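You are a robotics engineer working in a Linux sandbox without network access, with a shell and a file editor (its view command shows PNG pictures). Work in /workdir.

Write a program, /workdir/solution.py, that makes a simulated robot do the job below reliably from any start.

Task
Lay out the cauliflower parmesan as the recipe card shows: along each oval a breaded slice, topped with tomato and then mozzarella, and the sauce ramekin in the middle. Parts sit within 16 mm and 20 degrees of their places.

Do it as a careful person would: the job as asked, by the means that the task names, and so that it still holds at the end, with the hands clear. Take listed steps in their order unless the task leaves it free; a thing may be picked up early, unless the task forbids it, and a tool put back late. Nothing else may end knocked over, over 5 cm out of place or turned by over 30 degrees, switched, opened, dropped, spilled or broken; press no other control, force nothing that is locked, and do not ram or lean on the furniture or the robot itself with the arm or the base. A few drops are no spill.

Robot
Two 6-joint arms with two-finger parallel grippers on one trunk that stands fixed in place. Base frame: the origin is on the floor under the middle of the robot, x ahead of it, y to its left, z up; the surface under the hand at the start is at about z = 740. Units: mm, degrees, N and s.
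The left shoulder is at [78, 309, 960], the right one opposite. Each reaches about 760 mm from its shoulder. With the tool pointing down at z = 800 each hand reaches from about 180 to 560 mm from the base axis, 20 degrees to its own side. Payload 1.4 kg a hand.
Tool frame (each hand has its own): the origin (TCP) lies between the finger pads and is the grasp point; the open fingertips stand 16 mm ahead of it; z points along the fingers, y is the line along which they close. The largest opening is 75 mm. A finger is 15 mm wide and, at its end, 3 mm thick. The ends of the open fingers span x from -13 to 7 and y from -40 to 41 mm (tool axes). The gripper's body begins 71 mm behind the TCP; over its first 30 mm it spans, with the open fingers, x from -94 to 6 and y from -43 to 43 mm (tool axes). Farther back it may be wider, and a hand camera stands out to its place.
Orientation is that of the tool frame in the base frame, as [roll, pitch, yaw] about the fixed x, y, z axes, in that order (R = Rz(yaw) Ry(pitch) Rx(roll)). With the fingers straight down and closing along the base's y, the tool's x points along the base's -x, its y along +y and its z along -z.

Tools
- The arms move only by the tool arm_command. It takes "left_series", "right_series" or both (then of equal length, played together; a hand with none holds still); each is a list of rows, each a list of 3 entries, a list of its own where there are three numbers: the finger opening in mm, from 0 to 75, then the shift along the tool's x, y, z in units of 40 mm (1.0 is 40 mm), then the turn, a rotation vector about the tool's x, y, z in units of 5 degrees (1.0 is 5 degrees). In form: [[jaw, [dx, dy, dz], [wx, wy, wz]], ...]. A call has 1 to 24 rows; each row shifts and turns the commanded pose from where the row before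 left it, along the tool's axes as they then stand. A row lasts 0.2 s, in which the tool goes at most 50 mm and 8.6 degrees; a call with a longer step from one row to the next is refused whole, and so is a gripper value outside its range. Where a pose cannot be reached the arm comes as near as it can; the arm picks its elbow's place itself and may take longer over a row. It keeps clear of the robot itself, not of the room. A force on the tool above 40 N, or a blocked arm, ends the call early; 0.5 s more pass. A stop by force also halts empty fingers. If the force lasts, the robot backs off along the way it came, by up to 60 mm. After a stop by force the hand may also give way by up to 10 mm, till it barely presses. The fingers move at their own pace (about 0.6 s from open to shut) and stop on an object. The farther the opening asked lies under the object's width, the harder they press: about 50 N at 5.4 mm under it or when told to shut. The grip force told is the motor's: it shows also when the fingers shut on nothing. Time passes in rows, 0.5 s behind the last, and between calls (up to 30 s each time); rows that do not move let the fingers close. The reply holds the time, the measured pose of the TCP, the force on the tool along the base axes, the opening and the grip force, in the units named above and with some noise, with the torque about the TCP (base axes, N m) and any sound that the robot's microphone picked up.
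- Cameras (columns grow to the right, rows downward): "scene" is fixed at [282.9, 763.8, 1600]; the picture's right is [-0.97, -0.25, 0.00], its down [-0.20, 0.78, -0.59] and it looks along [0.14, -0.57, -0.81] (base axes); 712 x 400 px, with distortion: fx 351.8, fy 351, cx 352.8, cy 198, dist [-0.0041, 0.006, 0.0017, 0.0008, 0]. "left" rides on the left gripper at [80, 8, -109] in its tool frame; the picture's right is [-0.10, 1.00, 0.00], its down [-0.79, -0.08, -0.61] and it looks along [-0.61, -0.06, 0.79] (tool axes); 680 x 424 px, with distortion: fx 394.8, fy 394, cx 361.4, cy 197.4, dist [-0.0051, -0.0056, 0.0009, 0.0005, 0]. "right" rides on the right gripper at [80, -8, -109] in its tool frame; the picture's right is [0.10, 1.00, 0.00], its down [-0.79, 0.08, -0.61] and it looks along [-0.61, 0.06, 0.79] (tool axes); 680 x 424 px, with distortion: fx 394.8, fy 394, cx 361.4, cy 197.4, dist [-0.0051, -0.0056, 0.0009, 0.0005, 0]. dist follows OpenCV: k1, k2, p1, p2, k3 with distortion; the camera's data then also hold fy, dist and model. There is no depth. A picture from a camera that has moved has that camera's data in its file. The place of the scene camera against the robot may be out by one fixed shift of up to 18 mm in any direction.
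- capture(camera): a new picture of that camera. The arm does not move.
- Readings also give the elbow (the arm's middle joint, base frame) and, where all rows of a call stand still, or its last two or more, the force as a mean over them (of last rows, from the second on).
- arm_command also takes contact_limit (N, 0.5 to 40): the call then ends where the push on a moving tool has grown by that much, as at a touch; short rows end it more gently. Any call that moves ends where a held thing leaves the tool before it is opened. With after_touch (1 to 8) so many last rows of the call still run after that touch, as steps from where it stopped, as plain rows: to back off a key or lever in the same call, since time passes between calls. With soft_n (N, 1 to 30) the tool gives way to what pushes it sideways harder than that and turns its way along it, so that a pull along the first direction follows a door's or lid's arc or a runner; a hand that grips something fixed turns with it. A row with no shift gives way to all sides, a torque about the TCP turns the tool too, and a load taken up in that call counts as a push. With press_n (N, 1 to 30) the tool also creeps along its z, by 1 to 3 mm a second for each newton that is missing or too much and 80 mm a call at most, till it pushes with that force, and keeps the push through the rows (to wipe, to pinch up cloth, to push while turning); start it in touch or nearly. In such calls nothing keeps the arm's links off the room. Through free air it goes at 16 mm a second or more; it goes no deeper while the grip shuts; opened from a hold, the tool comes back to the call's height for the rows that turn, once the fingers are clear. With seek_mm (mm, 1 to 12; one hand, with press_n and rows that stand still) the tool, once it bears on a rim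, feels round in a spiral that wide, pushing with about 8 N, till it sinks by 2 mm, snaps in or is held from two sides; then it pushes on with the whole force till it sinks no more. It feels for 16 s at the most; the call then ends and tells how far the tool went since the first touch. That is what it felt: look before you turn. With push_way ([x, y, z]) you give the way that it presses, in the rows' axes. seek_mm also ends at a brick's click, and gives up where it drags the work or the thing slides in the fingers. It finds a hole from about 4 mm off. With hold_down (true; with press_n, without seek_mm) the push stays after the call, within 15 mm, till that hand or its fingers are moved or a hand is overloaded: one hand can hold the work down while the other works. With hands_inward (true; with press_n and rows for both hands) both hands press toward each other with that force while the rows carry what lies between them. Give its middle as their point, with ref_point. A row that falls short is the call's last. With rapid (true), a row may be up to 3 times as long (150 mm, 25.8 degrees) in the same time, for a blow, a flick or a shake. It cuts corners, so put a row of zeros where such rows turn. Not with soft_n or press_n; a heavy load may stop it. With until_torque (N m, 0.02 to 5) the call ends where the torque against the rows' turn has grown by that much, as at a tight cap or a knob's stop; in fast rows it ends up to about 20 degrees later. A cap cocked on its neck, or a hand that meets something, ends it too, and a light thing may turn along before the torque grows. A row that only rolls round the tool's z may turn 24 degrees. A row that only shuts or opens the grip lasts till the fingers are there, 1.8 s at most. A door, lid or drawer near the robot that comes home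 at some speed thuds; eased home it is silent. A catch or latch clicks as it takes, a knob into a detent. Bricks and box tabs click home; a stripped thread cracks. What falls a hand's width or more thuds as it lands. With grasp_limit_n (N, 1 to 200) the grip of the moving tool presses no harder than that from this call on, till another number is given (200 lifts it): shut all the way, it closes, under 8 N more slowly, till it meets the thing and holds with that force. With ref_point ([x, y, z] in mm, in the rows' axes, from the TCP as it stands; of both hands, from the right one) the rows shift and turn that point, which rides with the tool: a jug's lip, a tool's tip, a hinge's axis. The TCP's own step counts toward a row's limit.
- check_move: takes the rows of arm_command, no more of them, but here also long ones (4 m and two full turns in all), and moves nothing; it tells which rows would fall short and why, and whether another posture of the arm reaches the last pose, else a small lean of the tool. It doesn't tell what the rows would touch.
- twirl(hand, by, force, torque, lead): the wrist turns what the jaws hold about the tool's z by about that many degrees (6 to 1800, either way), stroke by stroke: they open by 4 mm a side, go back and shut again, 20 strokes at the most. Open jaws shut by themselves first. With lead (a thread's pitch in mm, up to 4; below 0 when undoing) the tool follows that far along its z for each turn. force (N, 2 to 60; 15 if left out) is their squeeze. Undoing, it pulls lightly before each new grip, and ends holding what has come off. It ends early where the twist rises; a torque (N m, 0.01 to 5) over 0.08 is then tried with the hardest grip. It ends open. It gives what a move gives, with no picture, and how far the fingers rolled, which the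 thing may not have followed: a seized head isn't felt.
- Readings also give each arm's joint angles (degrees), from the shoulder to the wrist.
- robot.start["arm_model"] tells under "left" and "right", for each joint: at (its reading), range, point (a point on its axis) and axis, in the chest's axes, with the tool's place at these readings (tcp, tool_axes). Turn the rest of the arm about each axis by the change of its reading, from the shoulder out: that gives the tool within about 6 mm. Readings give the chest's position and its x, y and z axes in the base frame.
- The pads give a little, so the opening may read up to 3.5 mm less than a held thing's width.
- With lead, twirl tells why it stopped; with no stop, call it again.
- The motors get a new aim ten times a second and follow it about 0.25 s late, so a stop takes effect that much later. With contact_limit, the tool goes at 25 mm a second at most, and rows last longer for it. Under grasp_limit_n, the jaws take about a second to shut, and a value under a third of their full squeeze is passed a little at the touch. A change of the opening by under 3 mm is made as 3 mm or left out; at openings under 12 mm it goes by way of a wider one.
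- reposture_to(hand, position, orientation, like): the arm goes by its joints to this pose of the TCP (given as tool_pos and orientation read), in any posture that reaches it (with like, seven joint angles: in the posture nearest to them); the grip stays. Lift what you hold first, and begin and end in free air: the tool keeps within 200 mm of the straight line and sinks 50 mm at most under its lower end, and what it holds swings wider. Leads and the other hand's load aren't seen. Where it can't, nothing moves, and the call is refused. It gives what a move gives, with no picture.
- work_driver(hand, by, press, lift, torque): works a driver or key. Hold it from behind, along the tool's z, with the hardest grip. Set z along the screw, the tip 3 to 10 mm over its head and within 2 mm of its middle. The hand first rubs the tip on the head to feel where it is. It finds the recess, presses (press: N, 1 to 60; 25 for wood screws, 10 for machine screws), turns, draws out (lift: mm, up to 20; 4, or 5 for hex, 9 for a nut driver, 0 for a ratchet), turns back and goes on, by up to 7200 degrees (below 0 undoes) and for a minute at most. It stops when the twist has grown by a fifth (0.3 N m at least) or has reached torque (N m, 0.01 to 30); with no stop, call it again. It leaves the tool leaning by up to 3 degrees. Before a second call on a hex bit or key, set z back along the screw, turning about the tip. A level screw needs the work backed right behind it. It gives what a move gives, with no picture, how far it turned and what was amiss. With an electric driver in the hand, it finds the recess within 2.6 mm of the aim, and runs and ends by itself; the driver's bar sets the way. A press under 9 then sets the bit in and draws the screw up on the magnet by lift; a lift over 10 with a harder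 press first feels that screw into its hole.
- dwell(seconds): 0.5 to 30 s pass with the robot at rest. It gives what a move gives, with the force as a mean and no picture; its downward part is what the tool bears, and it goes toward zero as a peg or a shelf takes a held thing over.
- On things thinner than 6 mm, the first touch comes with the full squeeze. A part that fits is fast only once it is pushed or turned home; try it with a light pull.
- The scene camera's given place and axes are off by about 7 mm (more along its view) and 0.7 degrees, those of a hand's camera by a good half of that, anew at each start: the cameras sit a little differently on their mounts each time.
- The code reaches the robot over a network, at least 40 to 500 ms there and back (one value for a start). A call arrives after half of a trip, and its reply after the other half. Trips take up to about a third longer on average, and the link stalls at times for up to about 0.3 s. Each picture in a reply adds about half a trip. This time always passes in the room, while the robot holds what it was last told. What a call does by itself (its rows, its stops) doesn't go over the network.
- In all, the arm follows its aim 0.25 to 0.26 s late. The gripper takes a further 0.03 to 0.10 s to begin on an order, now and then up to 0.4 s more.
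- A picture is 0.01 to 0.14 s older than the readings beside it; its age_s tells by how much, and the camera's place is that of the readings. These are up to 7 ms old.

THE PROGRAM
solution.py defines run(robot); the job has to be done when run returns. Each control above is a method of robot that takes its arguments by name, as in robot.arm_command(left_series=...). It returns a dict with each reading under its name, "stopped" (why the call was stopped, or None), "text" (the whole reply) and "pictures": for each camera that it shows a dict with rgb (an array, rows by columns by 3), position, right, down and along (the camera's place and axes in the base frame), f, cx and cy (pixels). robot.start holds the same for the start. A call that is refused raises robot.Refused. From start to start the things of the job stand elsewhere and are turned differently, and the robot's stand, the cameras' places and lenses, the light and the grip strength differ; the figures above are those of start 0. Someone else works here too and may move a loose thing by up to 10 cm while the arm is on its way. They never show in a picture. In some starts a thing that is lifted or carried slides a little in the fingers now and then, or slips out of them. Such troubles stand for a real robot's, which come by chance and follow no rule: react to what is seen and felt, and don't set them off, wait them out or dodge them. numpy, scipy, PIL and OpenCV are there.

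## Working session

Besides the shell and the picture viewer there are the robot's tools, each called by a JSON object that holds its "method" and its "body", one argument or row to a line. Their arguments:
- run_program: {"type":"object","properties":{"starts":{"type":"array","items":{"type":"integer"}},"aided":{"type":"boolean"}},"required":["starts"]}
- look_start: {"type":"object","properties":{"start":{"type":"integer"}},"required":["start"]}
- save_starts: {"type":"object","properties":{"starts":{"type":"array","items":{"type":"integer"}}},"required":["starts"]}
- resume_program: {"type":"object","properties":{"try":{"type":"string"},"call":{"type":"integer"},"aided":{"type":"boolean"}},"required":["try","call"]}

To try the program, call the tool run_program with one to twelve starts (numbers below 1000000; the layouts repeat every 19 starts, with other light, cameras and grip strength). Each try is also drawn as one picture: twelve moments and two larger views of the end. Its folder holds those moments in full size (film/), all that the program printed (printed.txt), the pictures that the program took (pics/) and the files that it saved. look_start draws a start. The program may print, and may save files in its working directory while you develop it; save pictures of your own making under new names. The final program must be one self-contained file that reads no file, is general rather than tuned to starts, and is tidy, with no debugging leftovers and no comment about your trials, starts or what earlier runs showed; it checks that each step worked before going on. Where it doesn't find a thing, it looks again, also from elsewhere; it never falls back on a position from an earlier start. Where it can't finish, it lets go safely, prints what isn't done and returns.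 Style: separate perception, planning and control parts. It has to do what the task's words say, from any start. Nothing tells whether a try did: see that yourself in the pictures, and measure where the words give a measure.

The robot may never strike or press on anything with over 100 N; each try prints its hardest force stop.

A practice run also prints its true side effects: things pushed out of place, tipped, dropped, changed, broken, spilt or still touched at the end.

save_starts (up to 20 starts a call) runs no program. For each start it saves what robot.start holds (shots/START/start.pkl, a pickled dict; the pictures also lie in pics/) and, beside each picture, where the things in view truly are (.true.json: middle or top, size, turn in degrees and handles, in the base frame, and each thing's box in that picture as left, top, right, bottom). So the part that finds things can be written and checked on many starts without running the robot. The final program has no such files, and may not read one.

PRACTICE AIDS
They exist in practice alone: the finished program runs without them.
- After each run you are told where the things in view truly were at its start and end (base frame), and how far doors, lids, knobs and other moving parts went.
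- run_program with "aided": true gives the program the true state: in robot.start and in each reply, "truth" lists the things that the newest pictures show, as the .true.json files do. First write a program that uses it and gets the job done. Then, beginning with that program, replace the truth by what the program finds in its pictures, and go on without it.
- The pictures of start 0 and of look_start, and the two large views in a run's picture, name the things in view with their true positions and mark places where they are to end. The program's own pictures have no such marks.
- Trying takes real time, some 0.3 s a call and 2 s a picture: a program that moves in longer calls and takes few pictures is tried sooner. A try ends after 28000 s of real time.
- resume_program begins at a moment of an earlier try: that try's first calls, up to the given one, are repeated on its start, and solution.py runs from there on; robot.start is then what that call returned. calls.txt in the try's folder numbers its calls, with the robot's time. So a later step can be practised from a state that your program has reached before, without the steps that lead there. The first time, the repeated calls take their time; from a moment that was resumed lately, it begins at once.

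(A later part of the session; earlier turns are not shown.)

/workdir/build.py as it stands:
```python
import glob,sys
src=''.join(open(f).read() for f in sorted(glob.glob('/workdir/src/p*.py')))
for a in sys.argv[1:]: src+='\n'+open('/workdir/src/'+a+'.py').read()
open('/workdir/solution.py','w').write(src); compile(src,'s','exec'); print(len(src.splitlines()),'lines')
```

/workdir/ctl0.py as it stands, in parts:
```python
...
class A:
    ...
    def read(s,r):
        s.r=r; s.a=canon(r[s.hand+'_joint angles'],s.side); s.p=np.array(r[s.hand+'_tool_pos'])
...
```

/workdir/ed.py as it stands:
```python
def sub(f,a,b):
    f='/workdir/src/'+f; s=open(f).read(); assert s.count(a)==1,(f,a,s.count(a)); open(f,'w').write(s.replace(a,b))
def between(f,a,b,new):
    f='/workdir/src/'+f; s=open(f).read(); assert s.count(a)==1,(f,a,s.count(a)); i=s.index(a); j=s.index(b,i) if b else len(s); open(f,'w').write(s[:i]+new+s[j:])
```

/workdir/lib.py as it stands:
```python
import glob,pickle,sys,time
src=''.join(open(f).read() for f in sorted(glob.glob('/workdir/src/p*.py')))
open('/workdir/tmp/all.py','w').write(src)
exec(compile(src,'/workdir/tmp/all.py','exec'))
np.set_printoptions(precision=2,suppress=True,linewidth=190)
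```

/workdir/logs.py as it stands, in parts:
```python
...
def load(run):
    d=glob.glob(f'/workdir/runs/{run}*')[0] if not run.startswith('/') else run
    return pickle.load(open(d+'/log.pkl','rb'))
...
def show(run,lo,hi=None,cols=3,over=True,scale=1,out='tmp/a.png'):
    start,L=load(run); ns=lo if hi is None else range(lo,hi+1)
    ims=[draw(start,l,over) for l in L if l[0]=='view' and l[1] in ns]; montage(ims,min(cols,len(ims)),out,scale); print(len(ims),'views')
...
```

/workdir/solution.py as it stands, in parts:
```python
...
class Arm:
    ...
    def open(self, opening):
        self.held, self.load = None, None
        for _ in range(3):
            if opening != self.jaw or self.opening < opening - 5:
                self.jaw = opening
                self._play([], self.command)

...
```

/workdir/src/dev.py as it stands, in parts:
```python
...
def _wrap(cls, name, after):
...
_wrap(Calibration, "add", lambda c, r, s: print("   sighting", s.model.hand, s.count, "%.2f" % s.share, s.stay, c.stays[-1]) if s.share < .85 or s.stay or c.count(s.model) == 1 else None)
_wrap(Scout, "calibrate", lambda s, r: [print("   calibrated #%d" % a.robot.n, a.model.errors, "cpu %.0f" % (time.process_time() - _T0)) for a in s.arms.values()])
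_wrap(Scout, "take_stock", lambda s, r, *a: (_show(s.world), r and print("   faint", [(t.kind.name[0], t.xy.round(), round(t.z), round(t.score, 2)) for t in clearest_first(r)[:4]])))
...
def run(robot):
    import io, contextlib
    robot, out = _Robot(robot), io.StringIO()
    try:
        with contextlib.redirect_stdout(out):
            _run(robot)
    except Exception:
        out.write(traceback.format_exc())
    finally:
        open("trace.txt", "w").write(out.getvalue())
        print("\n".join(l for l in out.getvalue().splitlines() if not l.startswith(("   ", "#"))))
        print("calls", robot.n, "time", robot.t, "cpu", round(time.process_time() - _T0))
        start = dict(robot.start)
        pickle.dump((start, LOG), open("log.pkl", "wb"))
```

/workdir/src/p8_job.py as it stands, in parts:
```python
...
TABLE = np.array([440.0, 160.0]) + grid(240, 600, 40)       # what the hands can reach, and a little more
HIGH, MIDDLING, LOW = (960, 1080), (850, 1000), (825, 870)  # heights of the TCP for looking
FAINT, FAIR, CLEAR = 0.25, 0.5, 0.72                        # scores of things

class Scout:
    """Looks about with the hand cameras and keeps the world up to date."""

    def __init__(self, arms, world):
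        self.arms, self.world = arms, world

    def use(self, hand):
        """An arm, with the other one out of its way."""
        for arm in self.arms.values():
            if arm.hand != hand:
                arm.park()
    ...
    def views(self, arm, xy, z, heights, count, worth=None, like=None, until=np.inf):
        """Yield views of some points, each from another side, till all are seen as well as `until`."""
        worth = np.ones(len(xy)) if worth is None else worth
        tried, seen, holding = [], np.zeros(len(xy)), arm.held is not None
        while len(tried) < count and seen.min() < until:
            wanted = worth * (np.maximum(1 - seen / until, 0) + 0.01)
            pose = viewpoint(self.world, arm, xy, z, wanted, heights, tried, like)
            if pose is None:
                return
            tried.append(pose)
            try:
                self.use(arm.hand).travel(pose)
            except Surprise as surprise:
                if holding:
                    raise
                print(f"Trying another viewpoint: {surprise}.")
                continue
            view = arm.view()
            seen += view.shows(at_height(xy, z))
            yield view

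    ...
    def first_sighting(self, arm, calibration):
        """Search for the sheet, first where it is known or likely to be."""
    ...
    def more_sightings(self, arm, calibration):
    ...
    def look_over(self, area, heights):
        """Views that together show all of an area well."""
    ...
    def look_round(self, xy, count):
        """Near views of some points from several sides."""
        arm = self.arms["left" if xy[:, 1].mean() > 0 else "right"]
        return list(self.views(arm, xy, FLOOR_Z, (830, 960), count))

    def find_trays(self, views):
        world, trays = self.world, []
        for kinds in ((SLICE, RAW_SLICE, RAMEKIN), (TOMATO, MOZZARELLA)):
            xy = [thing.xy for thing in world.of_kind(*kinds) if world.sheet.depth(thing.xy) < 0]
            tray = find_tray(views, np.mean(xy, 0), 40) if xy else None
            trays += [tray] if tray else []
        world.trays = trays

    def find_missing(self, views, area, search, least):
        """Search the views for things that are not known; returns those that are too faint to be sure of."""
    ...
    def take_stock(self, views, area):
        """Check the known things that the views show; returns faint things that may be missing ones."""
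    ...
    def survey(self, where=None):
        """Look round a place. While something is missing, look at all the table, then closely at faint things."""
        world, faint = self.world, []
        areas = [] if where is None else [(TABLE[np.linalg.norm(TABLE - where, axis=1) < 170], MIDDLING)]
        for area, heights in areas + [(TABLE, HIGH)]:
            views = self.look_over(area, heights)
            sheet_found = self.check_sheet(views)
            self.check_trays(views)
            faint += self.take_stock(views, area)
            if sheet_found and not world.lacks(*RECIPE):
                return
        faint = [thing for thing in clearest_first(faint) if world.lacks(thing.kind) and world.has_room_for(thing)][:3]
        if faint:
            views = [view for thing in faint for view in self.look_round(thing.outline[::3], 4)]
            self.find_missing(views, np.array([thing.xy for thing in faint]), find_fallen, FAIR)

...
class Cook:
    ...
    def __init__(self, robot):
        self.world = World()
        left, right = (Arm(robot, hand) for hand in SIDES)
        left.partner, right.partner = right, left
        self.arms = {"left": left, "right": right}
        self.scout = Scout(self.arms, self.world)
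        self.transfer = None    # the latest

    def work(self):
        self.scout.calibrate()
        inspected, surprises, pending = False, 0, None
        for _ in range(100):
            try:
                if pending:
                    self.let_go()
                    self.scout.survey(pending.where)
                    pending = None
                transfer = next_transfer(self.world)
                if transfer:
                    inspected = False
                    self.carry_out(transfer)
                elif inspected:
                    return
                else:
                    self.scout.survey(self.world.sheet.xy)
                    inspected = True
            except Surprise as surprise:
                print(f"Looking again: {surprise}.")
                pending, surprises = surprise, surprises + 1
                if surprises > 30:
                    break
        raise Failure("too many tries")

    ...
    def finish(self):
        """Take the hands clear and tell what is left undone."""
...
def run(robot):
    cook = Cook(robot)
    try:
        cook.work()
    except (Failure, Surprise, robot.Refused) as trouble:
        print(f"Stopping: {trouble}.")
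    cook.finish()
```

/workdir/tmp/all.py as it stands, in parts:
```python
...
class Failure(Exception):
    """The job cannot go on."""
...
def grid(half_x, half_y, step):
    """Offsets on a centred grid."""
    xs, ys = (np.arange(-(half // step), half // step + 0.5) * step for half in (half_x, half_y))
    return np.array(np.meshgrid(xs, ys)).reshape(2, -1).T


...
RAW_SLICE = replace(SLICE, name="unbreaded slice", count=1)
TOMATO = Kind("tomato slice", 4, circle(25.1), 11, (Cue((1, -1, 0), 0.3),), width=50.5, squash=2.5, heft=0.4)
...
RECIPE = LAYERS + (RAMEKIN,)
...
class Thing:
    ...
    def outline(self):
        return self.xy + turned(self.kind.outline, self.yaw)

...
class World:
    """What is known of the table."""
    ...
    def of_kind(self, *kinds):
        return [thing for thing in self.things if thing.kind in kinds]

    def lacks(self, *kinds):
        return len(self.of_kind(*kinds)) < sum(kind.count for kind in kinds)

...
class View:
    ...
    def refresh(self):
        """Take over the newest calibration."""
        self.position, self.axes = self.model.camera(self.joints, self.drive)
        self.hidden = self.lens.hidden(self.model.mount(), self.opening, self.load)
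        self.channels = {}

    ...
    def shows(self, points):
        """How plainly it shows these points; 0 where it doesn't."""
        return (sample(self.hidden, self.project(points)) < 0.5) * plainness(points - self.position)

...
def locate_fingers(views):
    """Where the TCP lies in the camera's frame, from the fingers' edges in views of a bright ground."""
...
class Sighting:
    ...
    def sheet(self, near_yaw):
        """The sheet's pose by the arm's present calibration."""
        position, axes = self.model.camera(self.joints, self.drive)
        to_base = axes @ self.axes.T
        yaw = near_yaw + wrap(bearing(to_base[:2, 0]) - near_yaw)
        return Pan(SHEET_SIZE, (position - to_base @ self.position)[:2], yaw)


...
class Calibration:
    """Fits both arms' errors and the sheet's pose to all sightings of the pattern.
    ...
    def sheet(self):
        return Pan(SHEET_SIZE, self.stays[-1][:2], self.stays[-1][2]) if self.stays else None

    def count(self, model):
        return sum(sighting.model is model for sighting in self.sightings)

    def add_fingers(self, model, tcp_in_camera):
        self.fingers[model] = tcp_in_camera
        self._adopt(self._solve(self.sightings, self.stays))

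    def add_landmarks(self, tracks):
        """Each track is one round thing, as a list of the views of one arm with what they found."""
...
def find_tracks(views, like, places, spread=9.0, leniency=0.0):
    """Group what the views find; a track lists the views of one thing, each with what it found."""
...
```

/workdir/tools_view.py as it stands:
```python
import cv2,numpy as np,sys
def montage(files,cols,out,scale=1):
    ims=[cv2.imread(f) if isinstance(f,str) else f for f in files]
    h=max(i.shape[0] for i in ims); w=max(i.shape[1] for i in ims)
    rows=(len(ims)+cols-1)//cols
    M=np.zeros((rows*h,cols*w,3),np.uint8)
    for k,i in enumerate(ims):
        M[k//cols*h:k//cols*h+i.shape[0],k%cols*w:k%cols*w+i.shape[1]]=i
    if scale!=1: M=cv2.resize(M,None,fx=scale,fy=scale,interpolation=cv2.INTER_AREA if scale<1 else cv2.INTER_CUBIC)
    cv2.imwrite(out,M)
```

```bash
cd /workdir && python - <<'EOF'
from logs import *
start,L=load('021_start44')
V=[l for l in L if l[0]=='view']
for l in V[-3:]:
    print(l[1],[(t['name'][:5],t['centre'],t['tilt']) for t in l[2]['truth'] if t['name'][:5] in('vegan','tomat')])
show('021_start44',[l[1] for l in V[-4:]],cols=2,over=False)
EOF
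```

```text
774 [('tomat', [563.0, 262.0, 767.0], 0), ('vegan', [556.0, 262.0, 778.0], 180), ('tomat', [593.0, 167.0, 767.0], 0), ('vegan', [396.0, 218.0, 778.0], 0), ('tomat', [418.0, 126.0, 767.0], 0), ('vegan', [590.0, 165.0, 778.0], 0), ('tomat', [389.0, 216.0, 767.0], 0), ('vegan', [419.0, 126.0, 778.0], 0)]
779 [('tomat', [563.0, 262.0, 767.0], 0), ('vegan', [556.0, 262.0, 778.0], 180), ('tomat', [593.0, 167.0, 767.0], 0), ('vegan', [396.0, 218.0, 778.0], 0), ('tomat', [418.0, 126.0, 767.0], 0), ('vegan', [590.0, 165.0, 778.0], 0), ('tomat', [389.0, 216.0, 767.0], 0), ('vegan', [419.0, 126.0, 778.0], 0)]
782 [('tomat', [563.0, 262.0, 767.0], 0), ('vegan', [556.0, 262.0, 778.0], 180), ('tomat', [593.0, 167.0, 767.0], 0), ('vegan', [396.0, 218.0, 778.0], 0), ('tomat', [418.0, 126.0, 767.0], 0), ('vegan', [590.0, 165.0, 778.0], 0), ('tomat', [389.0, 216.0, 767.0], 0), ('vegan', [419.0, 126.0, 778.0], 0)]
4 views
```

View /workdir/tmp/a.png

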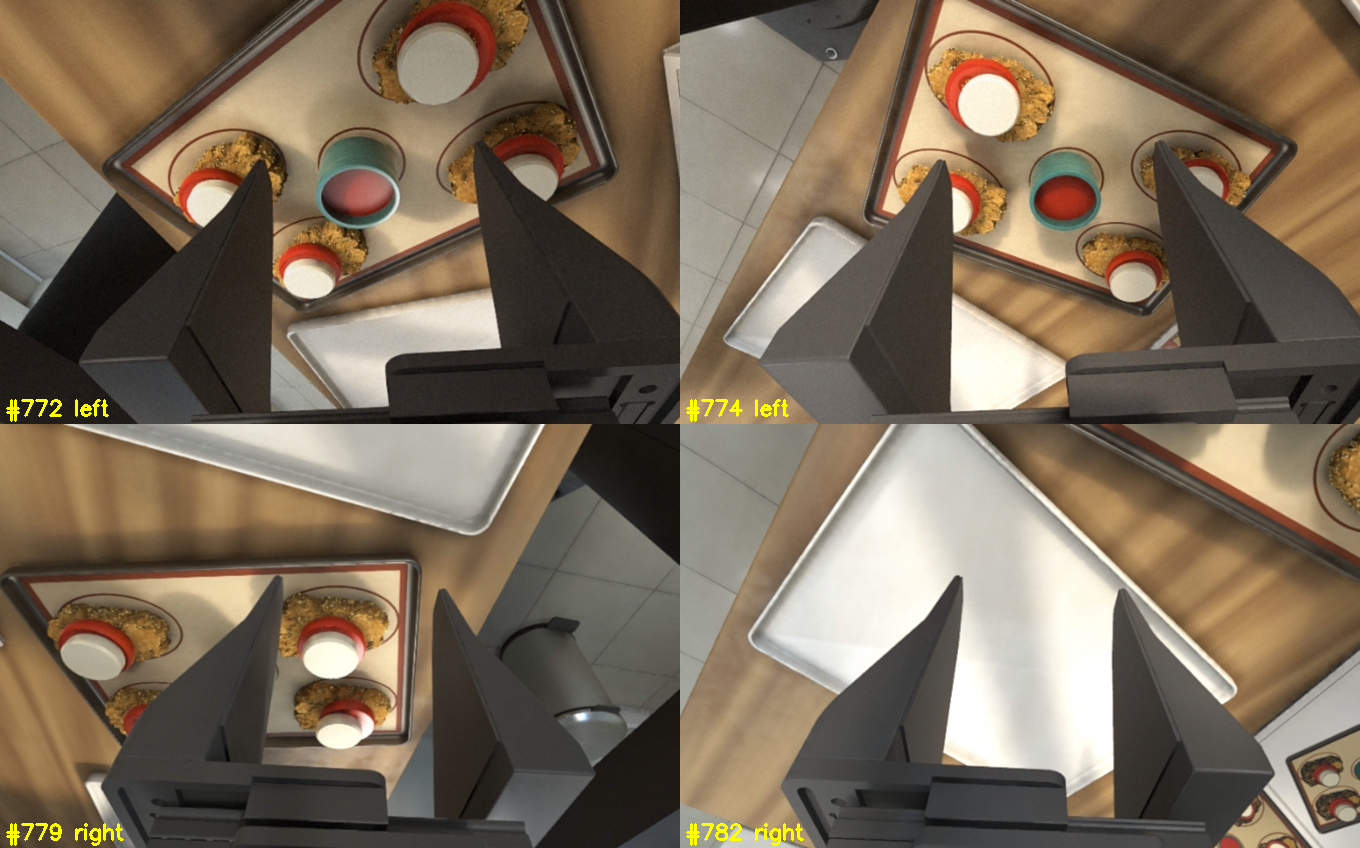

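```bash
cd /workdir && rm -rf src_v5 && cp -r src src_v5 && python build.py && awk 'length>120{print FILENAME": "FNR": "length}' src/p*.py; python - <<'EOF'
import ast,re,collections
s=open('/workdir/solution.py').read(); t=ast.parse(s)
names=[]
for n in ast.walk(t):
    if isinstance(n,(ast.FunctionDef,ast.ClassDef)): names.append(n.name)
    if isinstance(n,(ast.Import,ast.ImportFrom)): names+= [a.asname or a.name for a in n.names]
    if isinstance(n,ast.Name) and isinstance(n.ctx,ast.Store): names.append(n.id)
    if isinstance(n,ast.Attribute) and isinstance(n.ctx,ast.Store): names.append(n.attr)
    if isinstance(n,ast.arg): names.append(n.arg)
print([n for n in set(names) if len(re.findall(r'\b'+n+r'\b',s))<2])
EOF
wc -l solution.py; sed -n '/^class Scout/,/^class Cook/p' src/p8_job.py | sed -n '36,175p'
```

```text
1918 lines
[]
1918 solution.py
        """The points that this arm is to look at."""
        return xy[(xy[:, 1] - 20) * arm.model.side >= -40]

    def calibrate(self):
        calibration = Calibration(arm.model for arm in self.arms.values())
        for arm in self.arms.values():
            views = []
            for _ in range(3):
                views += self.first_sighting(arm, calibration)
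                if calibration.count(arm.model):
                    views += self.more_sightings(arm, calibration)
                if calibration.count(arm.model) >= 6:
                    break
            else:
                raise Failure(f"the {arm.hand} camera does not find the baking sheet")
            fingers = locate_fingers(views)
            if fingers is not None:
                calibration.add_fingers(arm.model, fingers)
        self.world.sheet = calibration.sheet
        views = self.look_over(TABLE, HIGH)
        self.find_missing(views, TABLE, find_lying, FAINT)
        self.find_trays(views)
        tomatoes = self.world.of_kind(TOMATO)
        if tomatoes:
            xy = np.vstack([tomato.outline[::10] for tomato in tomatoes])
            close = self.look_round(xy, 7)
            around = np.vstack([tomato.xy + grid(24, 24, 4) for tomato in tomatoes])
            tracks = find_tracks(close, tomatoes[0], around, spread=14)
            calibration.add_landmarks([track for track in tracks if len(track) > 2])
            self.world.sheet = calibration.sheet
            views += close
        for view in views:
            view.refresh()
        self.take_stock(views, TABLE)
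        if self.world.lacks(RAW_SLICE, *RECIPE):
            self.survey()

    def first_sighting(self, arm, calibration):
        """Search for the sheet, first where it is known or likely to be."""
        sheet, views = calibration.sheet, []
        likely = TABLE[np.linalg.norm(TABLE - (sheet.xy if sheet else TABLE.mean(0)), axis=1) < 170]
        for view in itertools.chain(self.views(arm, likely, FLOOR_Z, HIGH, 3),
                                    self.views(arm, self.side_of(arm, TABLE), FLOOR_Z, HIGH, 6, until=1.0)):
            views.append(view)
            shown = TABLE[view.shows(at_height(TABLE, FLOOR_Z)) > 0].mean(0)
            yaws = (sheet.yaw if sheet else -45) + np.arange(-90, 90, 4.0)
            sighting = best_sighting(view, sheet_guesses(view, shown, 240, yaws), UNCALIBRATED, least=90)
            if sighting:
                calibration.add(sighting)
                break
        return views

    def more_sightings(self, arm, calibration):
        views = []
        for view in self.views(arm, calibration.sheet.place(PATTERN[::5]), FLOOR_Z, MIDDLING, 9):
            views.append(view)
            sheet = calibration.sheet
            sighting = best_sighting(view, [sheet], UNCALIBRATED) or best_sighting(
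                view, sheet_guesses(view, sheet.xy, 120, sheet.yaw + np.arange(-44, 45, 4.0)), UNCALIBRATED, least=90)
            if sighting:
                calibration.add(sighting)
        return views

    def look_over(self, area, heights):
        """Views that together show all of an area well."""
        views = []
        for arm in sorted(self.arms.values(), key=lambda arm: -abs(arm.pose[1] - parking_pose(arm.model.side)[1])):
            own = self.side_of(arm, area)
            if len(own):
                views += self.views(arm, own, FLOOR_Z, heights, 3 + len(own) // 40, until=1.3)
        return views

    def look_round(self, xy, count):
        """Near views of some points from several sides."""
        arm = self.arms["left" if xy[:, 1].mean() > 0 else "right"]
        return list(self.views(arm, xy, FLOOR_Z, (830, 960), count))

    def find_trays(self, views):
        world, trays = self.world, []
        for kinds in ((SLICE, RAW_SLICE, RAMEKIN), (TOMATO, MOZZARELLA)):
            xy = [thing.xy for thing in world.of_kind(*kinds) if world.sheet.depth(thing.xy) < 0]
            tray = find_tray(views, np.mean(xy, 0), 40) if xy else None
            trays += [tray] if tray else []
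        world.trays = trays

    def find_missing(self, views, area, search, least):
        """Search the views for things that are not known; returns those that are too faint to be sure of."""
        world, faint = self.world, []
        places = np.unique(np.round((area[:, None] + grid(20, 20, 4)).reshape(-1, 2) / 4), axis=0) * 4
        for kinds in ((RAMEKIN,), (SLICE, RAW_SLICE), (TOMATO,), (MOZZARELLA,)):
            for thing in search(world, views, kinds[0], places) if world.lacks(*kinds) else []:
                if world.lacks(*kinds) and world.has_room_for(thing):
                    (world.things if thing.score > least else faint).append(thing)
        world.tell_slices_apart()
        return faint

    def take_stock(self, views, area):
        """Check the known things that the views show; returns faint things that may be missing ones."""
        world = self.world

        def search():
            return self.find_missing(views, area, find_lying, FAIR) + self.find_missing(views, area, find_fallen, CLEAR)

        faint = search()    # first, as a thing that has fallen may cover others
        count = len(world.things)
        for thing in sorted(world.things[::-1], key=lambda thing: -thing.z):
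            if not world.above(thing) and sum(sight_of(view, thing) > 0.3 for view in views) > 1:
                found = find(views, thing, thing.xy + grid(16, 16, 4))
                if found:
                    thing.lies_at(found[0])
                else:
                    world.things.remove(thing)
        return search() if len(world.things) < count else faint

    def follow_sheet(self, view, guess=None):
        """Take the sheet's pose from a view that shows it about where it was, or where it is guessed."""
        world = self.world
        guess = guess or world.sheet
        sighting = best_sighting(view, [guess], CALIBRATED, world.things_after(world.sheet, guess), least=35)
        if sighting:
            world.move(world.sheet, sighting.sheet(guess.yaw))
        return sighting is not None

    def check_sheet(self, views):
        """False if the views should show the sheet, but don't, not even a hand's length away."""
        sheet = self.world.sheet
        pattern = at_height(sheet.place(PATTERN[::5]), FLOOR_Z)
        shown = {view: view.shows(pattern).mean() for view in views}
        views = sorted((view for view in views if shown[view] > 0.3), key=shown.get, reverse=True)
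        return (not views or any(self.follow_sheet(view) for view in views)
                or any(self.follow_sheet(view, guess) for view in views
                       for guess in sheet_guesses(view, sheet.xy, 120, sheet.yaw + np.arange(-44, 45, 3.0))))

    def check_trays(self, views):
        for tray in self.world.trays:
            rim = at_height(tray.place(TRAY.outline), RIM_Z)
            if np.mean(np.max([view.shows(rim) for view in views], 0) > 0.2) > 0.75:
                found = find_tray(views, tray.xy, 20) or find_tray(views, tray.xy, 120)
                if found:
                    tray.xy, tray.yaw = found.xy, found.yaw
```

```bash
cd /workdir && cat > e52.py <<'EOF'
from ed import *
f='p8_job.py'
between(f,'    def calibrate(self):','    def first_sighting','''    def begin(self):
        """Calibrate both arms and find everything; the tomatoes carry the calibration to their side of the table."""
        world, calibration = self.world, Calibration(arm.model for arm in self.arms.values())
        for arm in self.arms.values():
            self.calibrate(arm, calibration)
        world.sheet = calibration.sheet
        views = self.look_over(TABLE, HIGH)
        self.find_missing(views, TABLE, find_lying, FAINT)
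        self.find_trays(views)
        tomatoes = world.of_kind(TOMATO)
        if tomatoes:
            close = self.look_round(np.vstack([tomato.outline[::10] for tomato in tomatoes]), 7)
            around = np.vstack([tomato.xy + grid(24, 24, 4) for tomato in tomatoes])
            tracks = find_tracks(close, tomatoes[0], around, spread=14)
            calibration.add_landmarks([track for track in tracks if len(track) > 2])
            world.sheet = calibration.sheet
            views += close
        for view in views:
            view.refresh()
        self.take_stock(views, TABLE)
        if world.lacks(RAW_SLICE, *RECIPE):
            self.survey()
        if len(world.trays) < 2:
            self.find_trays(views + self.look_over(TABLE, HIGH))

    def calibrate(self, arm, calibration):
        views = []
        for _ in range(3):
            views += self.first_sighting(arm, calibration)
            if calibration.count(arm.model):
                views += self.more_sightings(arm, calibration)
            if calibration.count(arm.model) >= 6:
                break
        else:
            raise Failure(f"the {arm.hand} camera does not find the baking sheet")
        fingers = locate_fingers(views)
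        if fingers is not None:
            calibration.add_fingers(arm.model, fingers)

''')
sub(f,'self.scout.calibrate()','self.scout.begin()')
sub(f,'''            if np.mean(np.max([view.shows(rim) for view in views], 0) > 0.2) > 0.75:''','''            if views and np.mean(np.max([view.shows(rim) for view in views], 0) > 0.2) > 0.75:''')
sub(f,'''        areas = [] if where is None else [(TABLE[np.linalg.norm(TABLE - where, axis=1) < 170], MIDDLING)]
''','''        areas = [] if where is None else [(table_near(where), MIDDLING)]
''')
sub(f,'''        likely = TABLE[np.linalg.norm(TABLE - (sheet.xy if sheet else TABLE.mean(0)), axis=1) < 170]
''','''        likely = table_near(sheet.xy if sheet else TABLE.mean(0))
''')
sub(f,'''

class Scout:''','''

def table_near(xy):
    distances = np.linalg.norm(TABLE - xy, axis=1)
    return TABLE[distances < max(170, distances.min() + 80)]


class Scout:''')
sub(f,'''        self.world = World()
''','''        self.robot, self.world = robot, World()
''')
sub(f,'''            except Surprise as surprise:
                print(f"The hands are not clear yet: {surprise}.")
''','''            except (Surprise, self.robot.Refused) as trouble:
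                print(f"The hands are not clear yet: {trouble}.")
''')
sub(f,'''    cook.finish()''','''    finally:
        cook.finish()''')
s=open('src/dev.py').read().replace('_wrap(Scout, "calibrate"','_wrap(Scout, "begin"'); open('src/dev.py','w').write(s)
EOF
python e52.py; tail -c 200 src/p8_job.py | cat -A | tail -4; python build.py dev
```

```text
    except (Failure, Surprise, robot.Refused) as trouble:$
        print(f"Stopping: {trouble}.")$
    finally:$
        cook.finish()$
2039 lines
```

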